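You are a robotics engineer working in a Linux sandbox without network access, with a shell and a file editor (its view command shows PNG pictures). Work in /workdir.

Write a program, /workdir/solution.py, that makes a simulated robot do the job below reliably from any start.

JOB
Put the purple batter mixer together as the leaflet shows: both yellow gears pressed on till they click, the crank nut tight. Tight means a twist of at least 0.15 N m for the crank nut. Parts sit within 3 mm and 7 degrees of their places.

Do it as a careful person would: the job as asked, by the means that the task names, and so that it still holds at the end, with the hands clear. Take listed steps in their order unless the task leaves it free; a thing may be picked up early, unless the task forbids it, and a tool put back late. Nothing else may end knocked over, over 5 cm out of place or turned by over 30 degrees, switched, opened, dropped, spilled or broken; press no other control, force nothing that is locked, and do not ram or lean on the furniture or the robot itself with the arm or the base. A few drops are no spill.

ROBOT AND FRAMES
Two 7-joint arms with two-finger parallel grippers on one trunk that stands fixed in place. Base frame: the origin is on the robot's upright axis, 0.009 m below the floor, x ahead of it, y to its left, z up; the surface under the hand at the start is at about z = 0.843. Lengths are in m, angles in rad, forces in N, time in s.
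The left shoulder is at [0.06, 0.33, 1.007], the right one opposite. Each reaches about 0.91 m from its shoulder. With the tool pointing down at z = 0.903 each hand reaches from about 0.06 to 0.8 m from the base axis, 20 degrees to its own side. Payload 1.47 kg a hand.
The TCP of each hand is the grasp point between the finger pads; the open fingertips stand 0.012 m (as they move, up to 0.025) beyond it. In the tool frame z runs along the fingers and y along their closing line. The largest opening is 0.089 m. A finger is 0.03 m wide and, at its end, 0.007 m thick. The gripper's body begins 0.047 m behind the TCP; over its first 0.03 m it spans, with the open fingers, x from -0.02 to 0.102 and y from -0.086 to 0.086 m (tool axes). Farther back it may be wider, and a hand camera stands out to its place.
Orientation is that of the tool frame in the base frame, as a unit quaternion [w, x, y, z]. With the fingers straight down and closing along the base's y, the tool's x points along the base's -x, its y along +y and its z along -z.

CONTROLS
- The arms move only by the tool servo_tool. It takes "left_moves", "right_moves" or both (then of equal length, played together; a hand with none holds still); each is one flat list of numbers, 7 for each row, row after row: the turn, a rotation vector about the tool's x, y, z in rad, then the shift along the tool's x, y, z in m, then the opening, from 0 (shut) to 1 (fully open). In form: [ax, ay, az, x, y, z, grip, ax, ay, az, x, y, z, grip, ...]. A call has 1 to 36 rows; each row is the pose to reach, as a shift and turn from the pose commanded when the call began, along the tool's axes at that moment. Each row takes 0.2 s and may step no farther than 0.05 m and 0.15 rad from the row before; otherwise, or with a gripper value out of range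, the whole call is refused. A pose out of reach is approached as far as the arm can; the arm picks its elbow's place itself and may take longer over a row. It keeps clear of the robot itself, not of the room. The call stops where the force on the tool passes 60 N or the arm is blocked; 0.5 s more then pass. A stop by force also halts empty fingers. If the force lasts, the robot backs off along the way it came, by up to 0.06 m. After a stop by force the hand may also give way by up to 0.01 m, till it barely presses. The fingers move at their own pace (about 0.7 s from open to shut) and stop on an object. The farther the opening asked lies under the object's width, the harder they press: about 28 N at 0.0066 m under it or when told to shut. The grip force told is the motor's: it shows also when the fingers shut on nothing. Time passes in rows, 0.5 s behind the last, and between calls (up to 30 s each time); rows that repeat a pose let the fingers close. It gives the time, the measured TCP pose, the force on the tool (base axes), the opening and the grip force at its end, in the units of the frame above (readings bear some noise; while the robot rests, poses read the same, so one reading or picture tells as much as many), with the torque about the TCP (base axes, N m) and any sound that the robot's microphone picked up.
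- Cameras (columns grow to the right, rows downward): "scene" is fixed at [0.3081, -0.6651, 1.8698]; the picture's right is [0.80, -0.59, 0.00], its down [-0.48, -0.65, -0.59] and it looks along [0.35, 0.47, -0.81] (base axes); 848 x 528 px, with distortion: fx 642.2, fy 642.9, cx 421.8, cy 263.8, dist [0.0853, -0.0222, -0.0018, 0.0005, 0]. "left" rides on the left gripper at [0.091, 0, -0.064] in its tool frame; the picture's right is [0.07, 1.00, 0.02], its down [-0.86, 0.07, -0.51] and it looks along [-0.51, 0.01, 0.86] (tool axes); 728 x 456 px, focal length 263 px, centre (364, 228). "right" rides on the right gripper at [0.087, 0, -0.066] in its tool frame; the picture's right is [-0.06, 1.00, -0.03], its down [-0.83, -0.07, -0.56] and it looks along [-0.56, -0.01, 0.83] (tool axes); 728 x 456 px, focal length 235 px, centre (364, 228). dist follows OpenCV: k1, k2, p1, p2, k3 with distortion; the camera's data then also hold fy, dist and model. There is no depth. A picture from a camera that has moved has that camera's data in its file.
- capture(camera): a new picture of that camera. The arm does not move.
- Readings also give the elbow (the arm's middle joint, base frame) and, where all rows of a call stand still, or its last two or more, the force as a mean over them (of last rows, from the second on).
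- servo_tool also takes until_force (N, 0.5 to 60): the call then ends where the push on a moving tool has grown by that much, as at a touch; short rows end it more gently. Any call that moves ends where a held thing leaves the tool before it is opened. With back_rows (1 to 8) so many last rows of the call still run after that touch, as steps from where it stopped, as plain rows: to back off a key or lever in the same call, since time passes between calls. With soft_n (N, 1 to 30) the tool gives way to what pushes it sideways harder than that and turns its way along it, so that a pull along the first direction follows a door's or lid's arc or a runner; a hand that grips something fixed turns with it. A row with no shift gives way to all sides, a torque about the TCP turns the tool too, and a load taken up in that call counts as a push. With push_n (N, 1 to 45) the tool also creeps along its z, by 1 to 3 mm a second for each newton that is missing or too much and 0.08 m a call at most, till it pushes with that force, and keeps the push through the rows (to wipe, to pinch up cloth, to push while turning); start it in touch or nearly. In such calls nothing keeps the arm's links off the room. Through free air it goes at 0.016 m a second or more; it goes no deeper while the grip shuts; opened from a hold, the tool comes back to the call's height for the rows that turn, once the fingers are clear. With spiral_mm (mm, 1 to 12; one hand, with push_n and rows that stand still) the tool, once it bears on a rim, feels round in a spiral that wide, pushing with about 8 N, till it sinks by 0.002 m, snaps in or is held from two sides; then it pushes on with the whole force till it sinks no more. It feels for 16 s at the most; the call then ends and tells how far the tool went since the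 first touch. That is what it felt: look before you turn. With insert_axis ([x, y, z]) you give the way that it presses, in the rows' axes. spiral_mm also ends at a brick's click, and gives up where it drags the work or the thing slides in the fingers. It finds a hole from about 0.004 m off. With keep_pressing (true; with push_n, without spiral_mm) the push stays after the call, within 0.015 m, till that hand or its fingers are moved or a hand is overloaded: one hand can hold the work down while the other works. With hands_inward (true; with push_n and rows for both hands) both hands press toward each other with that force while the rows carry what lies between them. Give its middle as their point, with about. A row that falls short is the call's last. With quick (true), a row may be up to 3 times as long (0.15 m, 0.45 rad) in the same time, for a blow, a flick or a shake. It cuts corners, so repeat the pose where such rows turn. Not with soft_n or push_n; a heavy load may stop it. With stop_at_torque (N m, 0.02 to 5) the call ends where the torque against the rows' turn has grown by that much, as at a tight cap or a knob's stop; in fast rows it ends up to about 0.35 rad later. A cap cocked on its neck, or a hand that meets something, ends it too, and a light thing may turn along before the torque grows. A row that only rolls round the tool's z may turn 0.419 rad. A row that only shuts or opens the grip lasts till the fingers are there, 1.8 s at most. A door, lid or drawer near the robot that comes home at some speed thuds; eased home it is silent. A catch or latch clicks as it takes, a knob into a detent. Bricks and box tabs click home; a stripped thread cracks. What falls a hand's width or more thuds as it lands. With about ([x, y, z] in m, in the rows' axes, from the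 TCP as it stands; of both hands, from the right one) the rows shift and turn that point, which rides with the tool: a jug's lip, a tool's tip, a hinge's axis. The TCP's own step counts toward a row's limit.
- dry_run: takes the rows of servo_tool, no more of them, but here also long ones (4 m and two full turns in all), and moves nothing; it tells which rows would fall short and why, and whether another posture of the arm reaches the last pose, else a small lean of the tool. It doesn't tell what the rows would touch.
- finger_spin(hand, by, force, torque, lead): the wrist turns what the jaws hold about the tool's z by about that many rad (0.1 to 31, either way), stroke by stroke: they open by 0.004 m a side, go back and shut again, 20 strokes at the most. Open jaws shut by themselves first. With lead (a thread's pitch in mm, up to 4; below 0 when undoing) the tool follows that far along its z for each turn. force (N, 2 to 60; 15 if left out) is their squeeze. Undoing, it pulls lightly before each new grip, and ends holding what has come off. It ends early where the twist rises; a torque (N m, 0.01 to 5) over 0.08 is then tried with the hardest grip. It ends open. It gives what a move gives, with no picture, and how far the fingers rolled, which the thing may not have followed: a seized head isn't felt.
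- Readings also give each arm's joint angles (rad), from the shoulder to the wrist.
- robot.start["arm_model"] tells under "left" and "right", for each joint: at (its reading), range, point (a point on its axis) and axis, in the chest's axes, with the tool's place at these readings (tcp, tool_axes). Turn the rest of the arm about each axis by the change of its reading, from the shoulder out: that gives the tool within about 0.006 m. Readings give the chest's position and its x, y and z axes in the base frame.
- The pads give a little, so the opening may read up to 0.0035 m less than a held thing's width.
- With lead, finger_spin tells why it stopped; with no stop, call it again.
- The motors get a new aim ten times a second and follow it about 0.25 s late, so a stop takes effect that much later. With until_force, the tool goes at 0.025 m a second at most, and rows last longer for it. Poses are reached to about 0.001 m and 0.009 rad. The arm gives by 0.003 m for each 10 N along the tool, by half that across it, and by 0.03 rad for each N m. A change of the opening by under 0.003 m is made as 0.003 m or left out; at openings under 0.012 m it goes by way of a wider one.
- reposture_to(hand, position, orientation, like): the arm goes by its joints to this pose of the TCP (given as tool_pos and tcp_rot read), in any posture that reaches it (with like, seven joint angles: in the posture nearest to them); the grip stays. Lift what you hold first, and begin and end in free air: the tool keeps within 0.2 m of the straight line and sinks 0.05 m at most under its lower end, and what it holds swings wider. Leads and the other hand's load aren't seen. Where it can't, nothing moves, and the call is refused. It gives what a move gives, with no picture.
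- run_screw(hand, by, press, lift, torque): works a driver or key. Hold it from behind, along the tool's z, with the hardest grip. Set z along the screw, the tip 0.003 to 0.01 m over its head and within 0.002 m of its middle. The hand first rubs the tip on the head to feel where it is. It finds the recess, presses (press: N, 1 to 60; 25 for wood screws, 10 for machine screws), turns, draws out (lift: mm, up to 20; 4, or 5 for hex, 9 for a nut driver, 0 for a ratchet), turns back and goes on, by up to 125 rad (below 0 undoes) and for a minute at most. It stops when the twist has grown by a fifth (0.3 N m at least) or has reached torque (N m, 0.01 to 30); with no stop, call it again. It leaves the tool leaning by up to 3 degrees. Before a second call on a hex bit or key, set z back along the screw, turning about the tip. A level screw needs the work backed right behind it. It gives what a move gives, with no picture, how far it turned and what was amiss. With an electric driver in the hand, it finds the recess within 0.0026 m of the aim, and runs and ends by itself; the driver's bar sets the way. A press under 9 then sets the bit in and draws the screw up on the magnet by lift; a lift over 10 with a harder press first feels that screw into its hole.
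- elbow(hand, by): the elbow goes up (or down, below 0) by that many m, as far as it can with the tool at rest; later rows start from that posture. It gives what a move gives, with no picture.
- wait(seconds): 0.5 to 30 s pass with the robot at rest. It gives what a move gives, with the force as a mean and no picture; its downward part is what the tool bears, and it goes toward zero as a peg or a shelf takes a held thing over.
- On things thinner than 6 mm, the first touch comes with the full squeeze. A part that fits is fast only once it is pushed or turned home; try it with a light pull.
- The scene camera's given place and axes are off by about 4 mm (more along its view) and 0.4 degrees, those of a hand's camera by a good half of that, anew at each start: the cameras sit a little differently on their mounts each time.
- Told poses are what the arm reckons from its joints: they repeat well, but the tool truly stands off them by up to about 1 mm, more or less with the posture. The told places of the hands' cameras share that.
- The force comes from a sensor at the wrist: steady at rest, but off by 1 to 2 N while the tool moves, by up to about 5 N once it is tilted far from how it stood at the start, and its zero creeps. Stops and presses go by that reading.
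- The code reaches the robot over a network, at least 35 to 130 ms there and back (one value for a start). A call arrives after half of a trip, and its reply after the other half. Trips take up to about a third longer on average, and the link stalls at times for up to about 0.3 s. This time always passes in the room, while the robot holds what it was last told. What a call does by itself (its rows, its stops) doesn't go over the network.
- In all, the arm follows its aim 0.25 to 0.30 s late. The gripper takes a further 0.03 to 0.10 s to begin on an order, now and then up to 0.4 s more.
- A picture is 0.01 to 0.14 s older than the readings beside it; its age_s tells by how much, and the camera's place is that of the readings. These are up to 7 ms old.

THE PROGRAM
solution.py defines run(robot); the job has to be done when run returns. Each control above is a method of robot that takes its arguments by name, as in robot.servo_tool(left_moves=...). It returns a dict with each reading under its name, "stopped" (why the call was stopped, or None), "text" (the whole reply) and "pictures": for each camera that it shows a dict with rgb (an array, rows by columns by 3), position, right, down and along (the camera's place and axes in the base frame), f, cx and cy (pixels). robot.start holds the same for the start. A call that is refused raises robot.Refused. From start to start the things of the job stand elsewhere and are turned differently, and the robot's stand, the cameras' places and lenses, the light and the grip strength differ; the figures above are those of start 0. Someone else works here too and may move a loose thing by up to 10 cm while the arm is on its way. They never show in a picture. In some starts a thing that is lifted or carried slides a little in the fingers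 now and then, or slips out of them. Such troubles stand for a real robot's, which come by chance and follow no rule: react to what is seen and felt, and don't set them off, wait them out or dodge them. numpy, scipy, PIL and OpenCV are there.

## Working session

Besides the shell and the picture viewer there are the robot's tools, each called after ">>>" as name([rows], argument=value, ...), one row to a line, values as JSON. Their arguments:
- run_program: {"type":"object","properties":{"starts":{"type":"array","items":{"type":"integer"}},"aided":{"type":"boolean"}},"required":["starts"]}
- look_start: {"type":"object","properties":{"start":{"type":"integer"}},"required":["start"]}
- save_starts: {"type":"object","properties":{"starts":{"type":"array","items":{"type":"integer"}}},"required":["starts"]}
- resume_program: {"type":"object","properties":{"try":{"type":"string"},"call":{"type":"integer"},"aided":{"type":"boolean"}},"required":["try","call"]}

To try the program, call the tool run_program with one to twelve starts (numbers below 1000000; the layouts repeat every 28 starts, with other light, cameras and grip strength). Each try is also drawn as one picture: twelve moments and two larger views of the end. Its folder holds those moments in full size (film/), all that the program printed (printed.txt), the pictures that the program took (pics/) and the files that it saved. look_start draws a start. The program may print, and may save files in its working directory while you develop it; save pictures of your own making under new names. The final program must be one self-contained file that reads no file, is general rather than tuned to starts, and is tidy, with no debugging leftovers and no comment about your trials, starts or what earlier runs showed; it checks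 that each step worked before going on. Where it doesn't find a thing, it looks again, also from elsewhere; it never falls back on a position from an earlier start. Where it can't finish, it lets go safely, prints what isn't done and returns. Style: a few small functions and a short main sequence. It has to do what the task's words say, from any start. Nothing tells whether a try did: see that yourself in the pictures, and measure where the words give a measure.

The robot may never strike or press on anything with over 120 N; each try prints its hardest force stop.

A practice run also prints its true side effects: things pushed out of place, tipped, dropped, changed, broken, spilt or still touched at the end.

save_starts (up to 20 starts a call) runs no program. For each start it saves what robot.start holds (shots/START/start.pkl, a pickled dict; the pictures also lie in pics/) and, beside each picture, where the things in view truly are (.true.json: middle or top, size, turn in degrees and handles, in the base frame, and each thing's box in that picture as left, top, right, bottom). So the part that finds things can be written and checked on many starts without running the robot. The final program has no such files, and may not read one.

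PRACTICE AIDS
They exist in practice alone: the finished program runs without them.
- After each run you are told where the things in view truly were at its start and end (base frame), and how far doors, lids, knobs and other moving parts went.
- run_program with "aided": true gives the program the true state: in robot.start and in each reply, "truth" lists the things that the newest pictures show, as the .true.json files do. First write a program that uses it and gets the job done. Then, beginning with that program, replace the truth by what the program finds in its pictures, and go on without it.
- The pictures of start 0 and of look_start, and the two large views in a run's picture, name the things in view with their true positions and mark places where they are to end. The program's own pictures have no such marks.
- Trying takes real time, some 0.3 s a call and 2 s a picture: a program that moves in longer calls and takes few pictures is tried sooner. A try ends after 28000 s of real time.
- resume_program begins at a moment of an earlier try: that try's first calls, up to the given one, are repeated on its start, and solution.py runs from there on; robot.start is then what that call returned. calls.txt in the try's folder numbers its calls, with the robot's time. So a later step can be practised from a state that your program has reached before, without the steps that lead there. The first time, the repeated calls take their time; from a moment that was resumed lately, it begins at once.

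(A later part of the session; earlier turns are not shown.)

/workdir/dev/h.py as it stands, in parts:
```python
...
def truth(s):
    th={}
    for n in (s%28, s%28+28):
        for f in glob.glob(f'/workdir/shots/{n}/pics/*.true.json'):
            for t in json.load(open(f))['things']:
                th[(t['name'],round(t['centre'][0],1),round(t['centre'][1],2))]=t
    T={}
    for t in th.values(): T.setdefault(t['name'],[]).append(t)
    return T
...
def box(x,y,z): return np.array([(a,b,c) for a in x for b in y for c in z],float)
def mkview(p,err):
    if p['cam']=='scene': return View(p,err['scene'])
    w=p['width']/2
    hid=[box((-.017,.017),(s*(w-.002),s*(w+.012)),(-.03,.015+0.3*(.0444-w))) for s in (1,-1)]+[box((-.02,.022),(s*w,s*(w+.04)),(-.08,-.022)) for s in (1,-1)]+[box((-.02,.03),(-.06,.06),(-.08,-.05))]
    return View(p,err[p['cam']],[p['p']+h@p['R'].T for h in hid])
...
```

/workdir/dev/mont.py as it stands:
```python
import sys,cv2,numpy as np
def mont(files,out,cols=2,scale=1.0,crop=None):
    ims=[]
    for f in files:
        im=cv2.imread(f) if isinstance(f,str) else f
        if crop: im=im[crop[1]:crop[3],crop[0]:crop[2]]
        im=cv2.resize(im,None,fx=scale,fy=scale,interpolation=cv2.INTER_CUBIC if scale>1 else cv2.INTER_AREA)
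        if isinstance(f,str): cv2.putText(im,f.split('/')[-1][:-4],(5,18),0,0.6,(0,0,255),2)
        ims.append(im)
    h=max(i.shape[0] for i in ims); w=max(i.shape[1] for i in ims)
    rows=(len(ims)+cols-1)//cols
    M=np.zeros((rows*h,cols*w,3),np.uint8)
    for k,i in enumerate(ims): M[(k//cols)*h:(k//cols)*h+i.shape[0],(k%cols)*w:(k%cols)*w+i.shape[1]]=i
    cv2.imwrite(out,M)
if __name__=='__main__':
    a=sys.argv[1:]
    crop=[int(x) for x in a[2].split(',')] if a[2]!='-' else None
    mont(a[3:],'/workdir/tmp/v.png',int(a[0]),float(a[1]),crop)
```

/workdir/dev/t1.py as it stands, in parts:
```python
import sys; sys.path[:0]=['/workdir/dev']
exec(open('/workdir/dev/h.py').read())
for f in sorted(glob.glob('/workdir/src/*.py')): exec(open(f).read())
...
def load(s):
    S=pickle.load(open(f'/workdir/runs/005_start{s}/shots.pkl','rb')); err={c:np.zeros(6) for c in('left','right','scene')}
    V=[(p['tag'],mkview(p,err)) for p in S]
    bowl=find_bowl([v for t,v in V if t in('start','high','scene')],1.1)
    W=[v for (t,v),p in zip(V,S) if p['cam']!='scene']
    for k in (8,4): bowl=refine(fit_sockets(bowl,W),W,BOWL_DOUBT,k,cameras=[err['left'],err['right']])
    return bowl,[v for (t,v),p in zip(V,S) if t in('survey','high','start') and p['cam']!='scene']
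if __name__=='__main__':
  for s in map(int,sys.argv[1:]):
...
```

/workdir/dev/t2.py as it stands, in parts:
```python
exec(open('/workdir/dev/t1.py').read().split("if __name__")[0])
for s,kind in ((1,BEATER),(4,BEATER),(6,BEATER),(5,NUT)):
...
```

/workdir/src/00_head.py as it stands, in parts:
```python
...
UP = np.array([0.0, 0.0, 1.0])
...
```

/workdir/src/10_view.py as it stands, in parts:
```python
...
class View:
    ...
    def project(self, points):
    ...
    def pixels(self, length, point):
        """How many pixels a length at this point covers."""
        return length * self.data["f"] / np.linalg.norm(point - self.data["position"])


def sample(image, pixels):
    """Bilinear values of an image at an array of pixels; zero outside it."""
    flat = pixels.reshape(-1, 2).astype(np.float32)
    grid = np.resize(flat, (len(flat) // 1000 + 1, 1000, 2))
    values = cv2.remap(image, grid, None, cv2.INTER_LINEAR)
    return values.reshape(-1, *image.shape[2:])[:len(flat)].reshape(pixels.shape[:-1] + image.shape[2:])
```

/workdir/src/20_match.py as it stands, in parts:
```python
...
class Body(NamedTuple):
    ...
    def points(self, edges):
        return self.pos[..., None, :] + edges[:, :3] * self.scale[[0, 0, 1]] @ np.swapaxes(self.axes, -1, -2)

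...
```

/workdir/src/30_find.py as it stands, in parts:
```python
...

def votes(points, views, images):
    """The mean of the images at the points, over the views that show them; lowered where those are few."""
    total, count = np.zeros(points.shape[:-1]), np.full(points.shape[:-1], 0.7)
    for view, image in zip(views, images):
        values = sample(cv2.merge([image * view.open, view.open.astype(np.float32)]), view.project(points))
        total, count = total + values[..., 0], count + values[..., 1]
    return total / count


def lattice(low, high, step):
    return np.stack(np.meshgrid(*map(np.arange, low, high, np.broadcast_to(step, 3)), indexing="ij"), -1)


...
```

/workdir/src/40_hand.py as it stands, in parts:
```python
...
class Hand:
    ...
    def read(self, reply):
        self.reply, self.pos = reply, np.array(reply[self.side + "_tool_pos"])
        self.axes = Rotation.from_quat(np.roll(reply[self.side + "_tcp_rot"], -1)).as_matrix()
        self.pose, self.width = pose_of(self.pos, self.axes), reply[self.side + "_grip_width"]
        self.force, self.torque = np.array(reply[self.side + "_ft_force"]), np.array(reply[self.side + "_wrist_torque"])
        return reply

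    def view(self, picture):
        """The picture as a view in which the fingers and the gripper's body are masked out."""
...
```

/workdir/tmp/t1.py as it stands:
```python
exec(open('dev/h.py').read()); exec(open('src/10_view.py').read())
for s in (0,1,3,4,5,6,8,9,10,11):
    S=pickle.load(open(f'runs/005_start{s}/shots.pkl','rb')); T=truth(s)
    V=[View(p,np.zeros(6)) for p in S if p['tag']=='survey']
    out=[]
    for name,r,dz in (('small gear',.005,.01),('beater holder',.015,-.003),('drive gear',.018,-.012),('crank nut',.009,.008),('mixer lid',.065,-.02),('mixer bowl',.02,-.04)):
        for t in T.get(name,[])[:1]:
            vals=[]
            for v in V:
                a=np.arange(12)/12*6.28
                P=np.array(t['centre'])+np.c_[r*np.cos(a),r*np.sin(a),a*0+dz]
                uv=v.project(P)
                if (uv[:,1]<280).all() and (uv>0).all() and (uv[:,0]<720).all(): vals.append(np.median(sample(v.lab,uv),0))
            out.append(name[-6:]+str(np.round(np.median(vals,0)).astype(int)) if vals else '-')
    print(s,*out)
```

View /workdir/tmp/v.png

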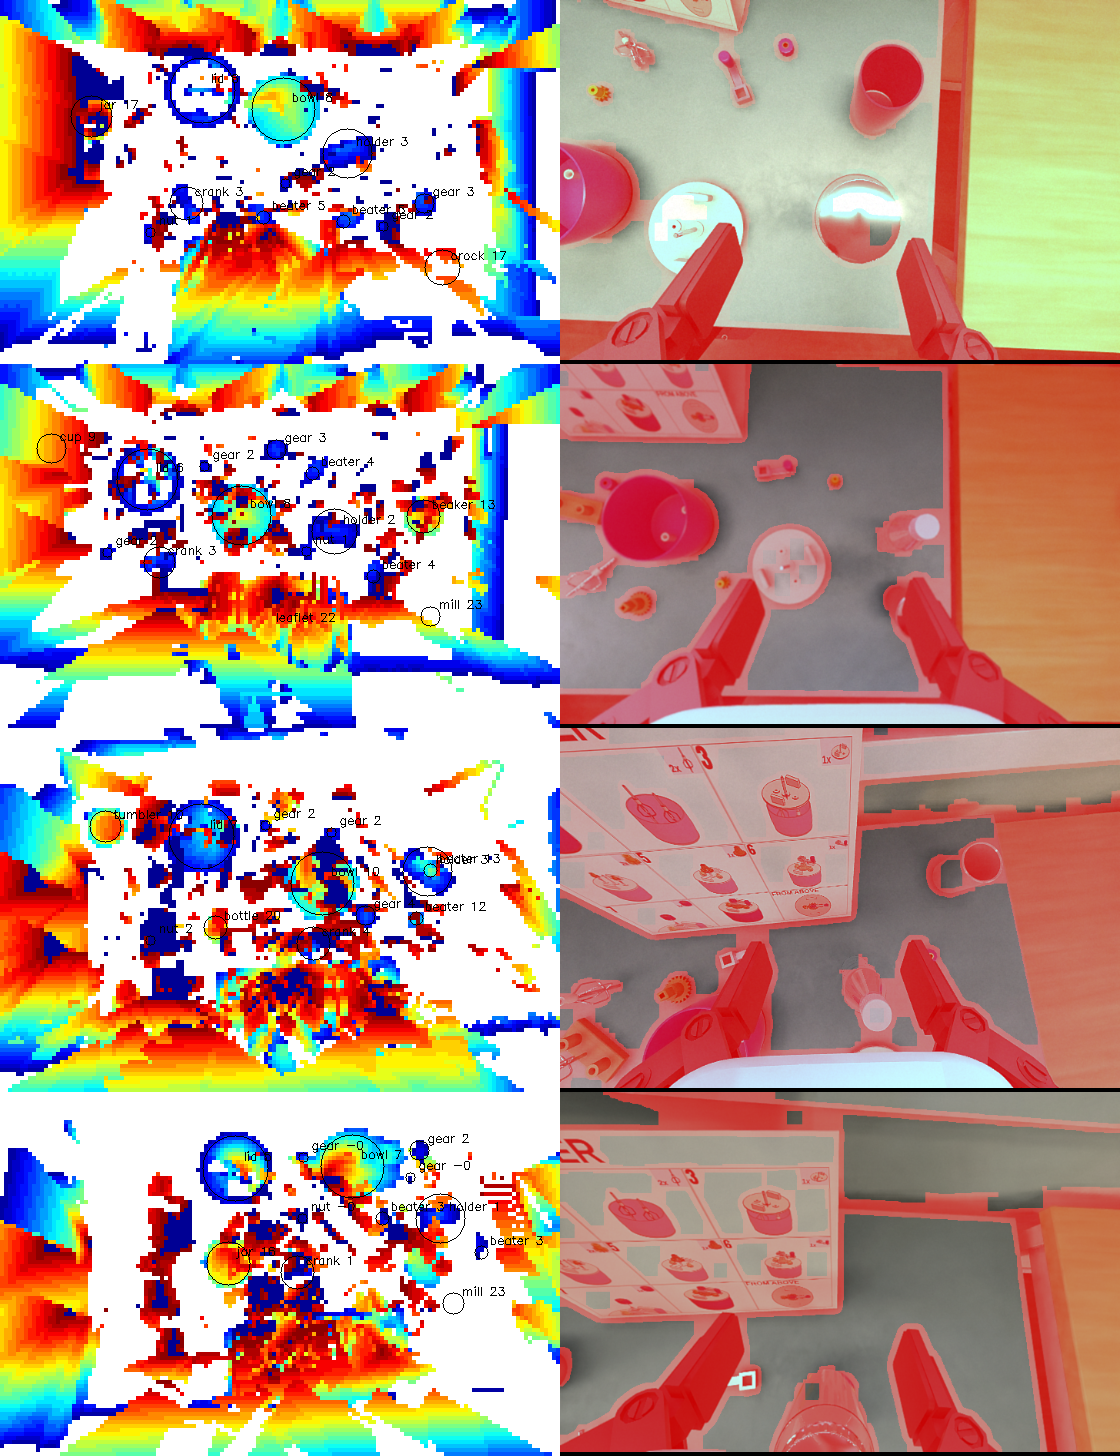

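```bash
cd /workdir && cat > src/35_room.py <<'E'


# ---------------------------------------------------------------- what is in the way

CORNER, CELL, TALLEST = np.array([0.1, -0.8]), 0.0025, 0.27
ROOM = lattice((*CORNER + 0.005, 0), (1.1, 0.8, TALLEST), 0.01)


def busy(view):
    """Where the view shows something other than bare table."""
    light, a, b = cv2.split(cv2.GaussianBlur(view.lab, (0, 0), 1.0))
    detail = np.abs(light - cv2.GaussianBlur(light, (0, 0), 3))
    odd = (detail > 0.7 + 3 * np.median(detail)) | (np.hypot(a, b) > 13) | (abs(light - 50) > 24)
    return cv2.erode(cv2.dilate(odd.astype(np.float32), np.ones((25, 25))), np.ones((23, 23)))


def skyline(views, table):
    """Over a 1 cm grid: the greatest height of things that the views allow, and where the table lies bare."""
    share = votes(ROOM + table * UP, views, [busy(view) for view in views], 1e-3)
    gaps = np.cumsum(ndimage.maximum_filter(share, (1, 1, 2)) < 0.72, 2)
    labels = ndimage.label(ndimage.binary_opening((share[..., 0] < 0.72) & (share[..., 0] > -1), iterations=2))[0]
    bare = labels == np.bincount(labels[25:65, 50:110].ravel())[1:].argmax() + 1
    top = cv2.fillConvexPoly(np.zeros(bare.shape), cv2.convexHull(np.argwhere(bare.T).astype(np.int32)), 1)
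    return 0.01 * (gaps < 3).sum(2) * (share[..., 0] > 0.72) * top, bare
E
python3 - <<'E'
s=open('src/30_find.py').read()
s=s.replace("def votes(points, views, images):","def votes(points, views, images, doubt=0.7):").replace("np.full(points.shape[:-1], 0.7)","np.full(points.shape[:-1], doubt)")
open('src/30_find.py','w').write(s)
s=open('dev/h.py').read()
s=s.replace("box((-.02,.03),(-.06,.06),(-.08,-.05))","box((-.02,.031),(-.06,.06),(-.08,-.044))")
s+='''
def hmap(H,bare,s,table,k=4):
    im=cv2.applyColorMap((H*900).astype(np.uint8),cv2.COLORMAP_JET); im[H==0]=200; im[bare]=255
    im=cv2.resize(im,(160*k,100*k),interpolation=cv2.INTER_NEAREST)
    for nme,ts in truth(s).items():
        for t in ts:
            c=(int((t['centre'][1]+.8)*100*k),int((t['centre'][0]-.1)*100*k))
            if 'leaf' not in nme: cv2.circle(im,c,int(t['size'][0]*50*k),(0,0,0),1)
            cv2.putText(im,'%s %.0f'%(nme.split()[-1],100*(t['foot_top_z'][1]-table)),(c[0]+8,c[1]-8),0,.4,(0,0,0),1)
    return im
'''
open('dev/h.py','w').write(s)
E
cat > dev/t3.py <<'E'
exec(open('/workdir/dev/t1.py').read().split("if __name__")[0].replace("005_start{s}","{\"004\" if s in (2,16,21) else \"005\"}_start{s}"))
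ims=[]
for s in map(int,sys.argv[1:]):
    bowl,V=load(s); ims.append(hmap(*skyline(V,bowl.pos[2]),s,bowl.pos[2]))
mont(ims,'/workdir/tmp/v.png',2)
E
python3 dev/t3.py 3 4 21 16 8 11
```

```text
(no output)
```

View /workdir/tmp/v.png

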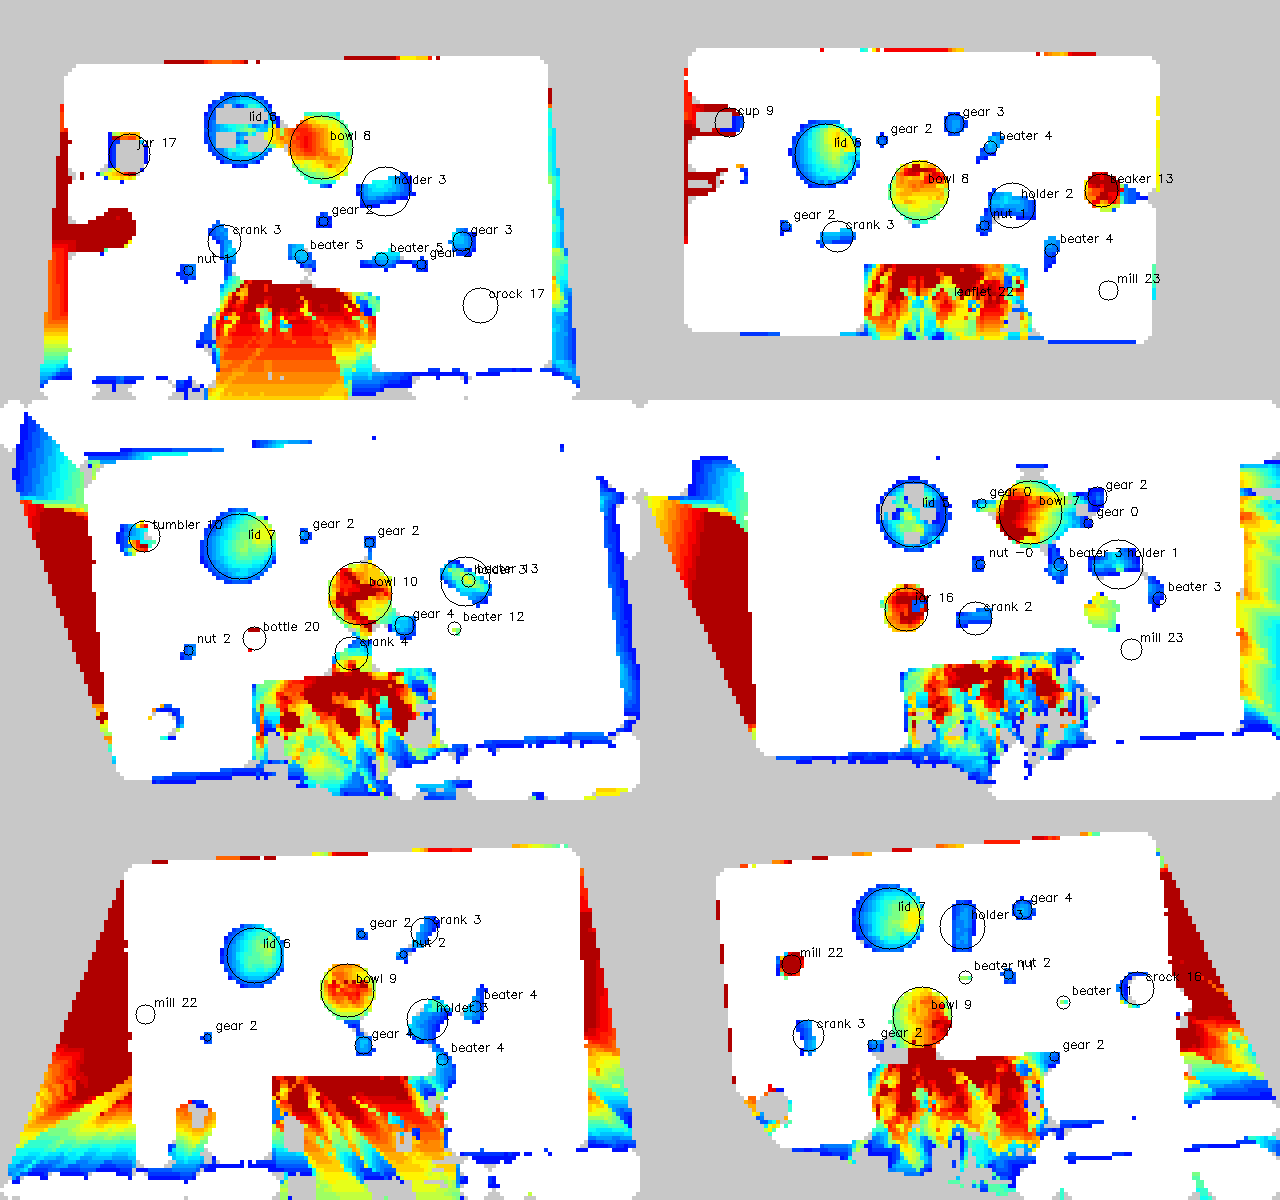

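```bash
cd /workdir && python3 - <<'E'
s=open('dev/h.py').read()
s=s.replace("for n in (s%28, s%28+28):","for n in (s,):")
open('dev/h.py','w').write(s)
s=open('src/35_room.py').read()
old=s[s.index("    odd = ("):s.index("\n\ndef skyline")]
new='''    odd = (detail > 0.4 + 3 * np.median(detail)) | (np.hypot(a, b) > 11) | (abs(light - 50) > 22)
    odd = cv2.morphologyEx(odd.astype(np.uint8), cv2.MORPH_CLOSE, np.ones((25, 25)))
    labels = ndimage.label(odd == 0)[0]
    return ((labels == 0) | (np.bincount(labels.ravel())[labels] < labels.size / 20)).astype(np.float32)
'''
s=s.replace(old,new)
open('src/35_room.py','w').write(s)
E
cat > dev/t3.py <<'E'
exec(open('/workdir/dev/t1.py').read().split("if __name__")[0].replace("005_start{s}","{\"004\" if s in (2,16,21) else \"005\"}_start{s}"))
ims=[]
for s,c in ((3,(.487,-.477)),(21,(.69,-.17)),(11,(.57,.44)),(4,(.41,-.58))):
    bowl,V=load(s); ims.append(hmap(*skyline(V,bowl.pos[2]),s,bowl.pos[2],3))
    c=np.r_[c,bowl.pos[2]+.05]
    for v in sorted((v for v in V if sample(v.open,v.project(c[None]))[0]),key=lambda v:-v.pixels(1,c))[:2]:
        a=v.data['rgb'][:,:,::-1].copy(); cs=cv2.findContours(busy(v).astype(np.uint8),cv2.RETR_LIST,1)[0]; cv2.drawContours(a,cs,-1,(0,0,255),2); ims.append(cv2.resize(a,(480,300)))
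mont(ims,'/workdir/tmp/v.png',3)
E
python3 dev/t3.py
```

```text
(no output)
```

View /workdir/tmp/v.png

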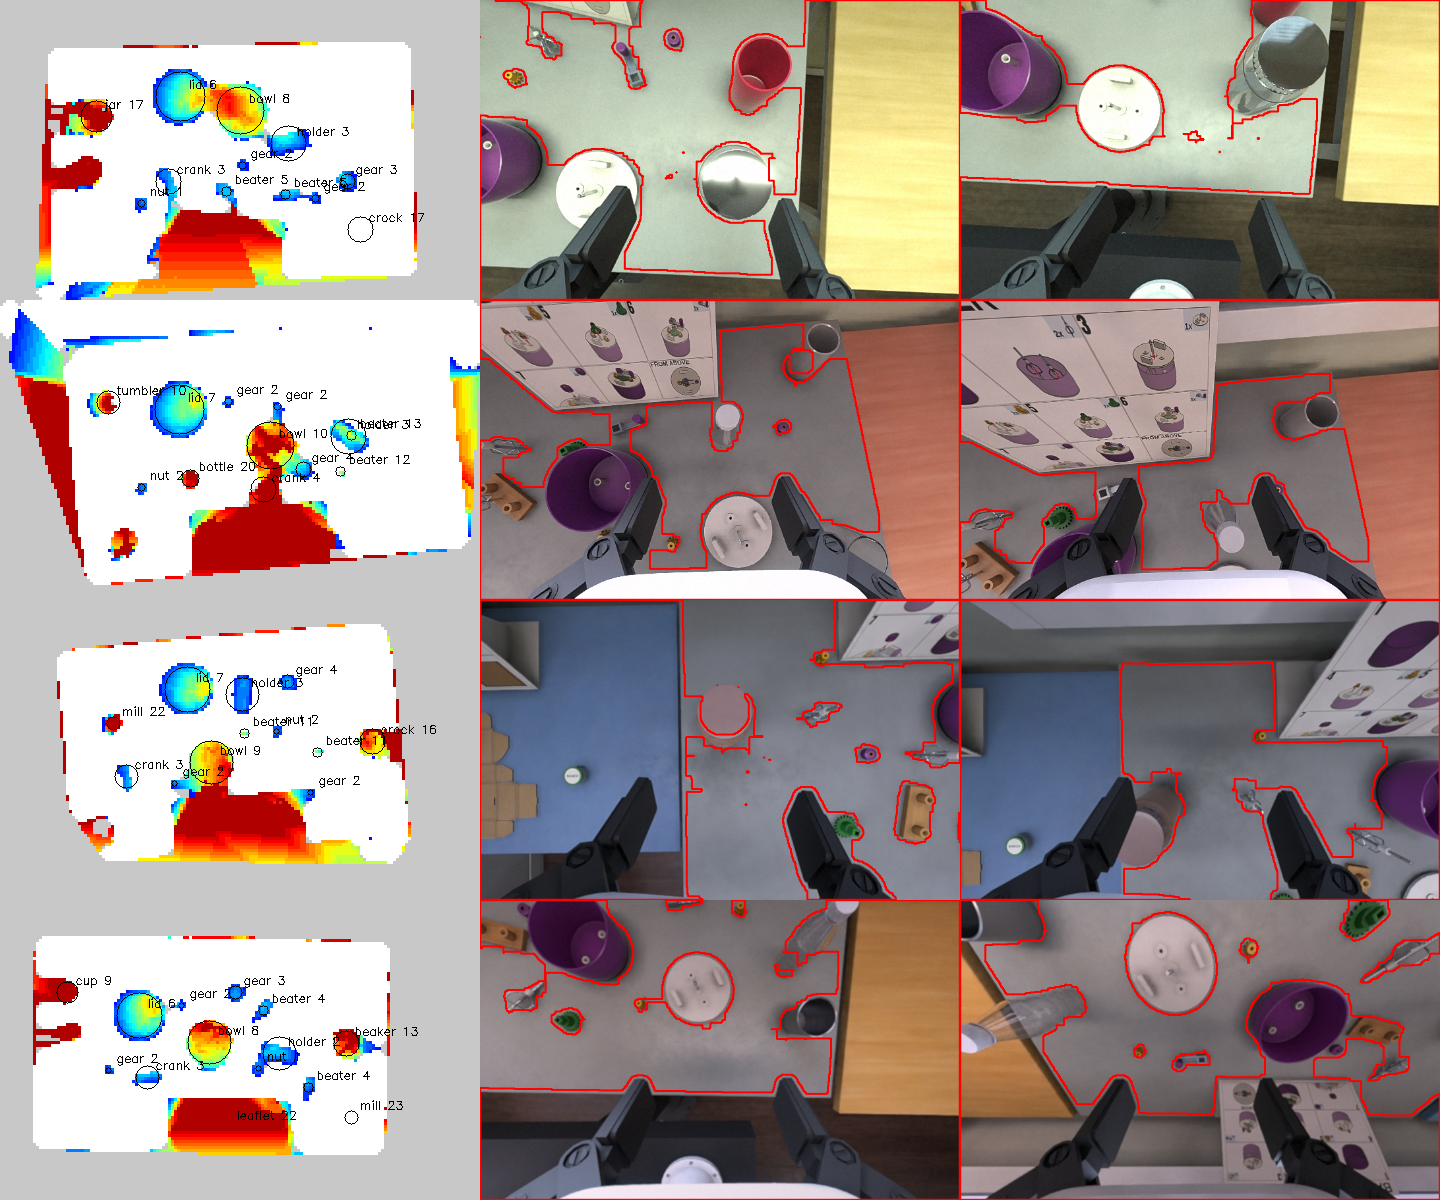

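```bash
cd /workdir && grep -l "crock" shots/3/pics/*.true.json shots/31/pics/*.true.json; grep -n "for n in" dev/h.py; cat > dev/t4.py <<'E'
exec(open('/workdir/dev/t1.py').read().split("if __name__")[0])
ims=[]
for s,c in ((3,(.86,.4)),(4,(.83,.37))):
    bowl,V=load(s); c=np.r_[c,bowl.pos[2]+.05]
    for v in sorted((v for v in V if sample(v.open,v.project(c[None]))[0]),key=lambda v:-v.pixels(1,c))[:3]:
        a=v.data['rgb'][:,:,::-1].copy(); cs=cv2.findContours(busy(v).astype(np.uint8),cv2.RETR_LIST,1)[0]; cv2.drawContours(a,cs,-1,(0,0,255),2); cv2.circle(a,v.project(c).astype(int),6,(0,255,0),2); ims.append(cv2.resize(a,(400,250)))
mont(ims,'/workdir/tmp/v.png',3)
E
python3 dev/t4.py
```

```text
shots/3/pics/000_left.true.json
shots/3/pics/000_right.true.json
shots/3/pics/000_scene.true.json
11:    for n in (s,):
```

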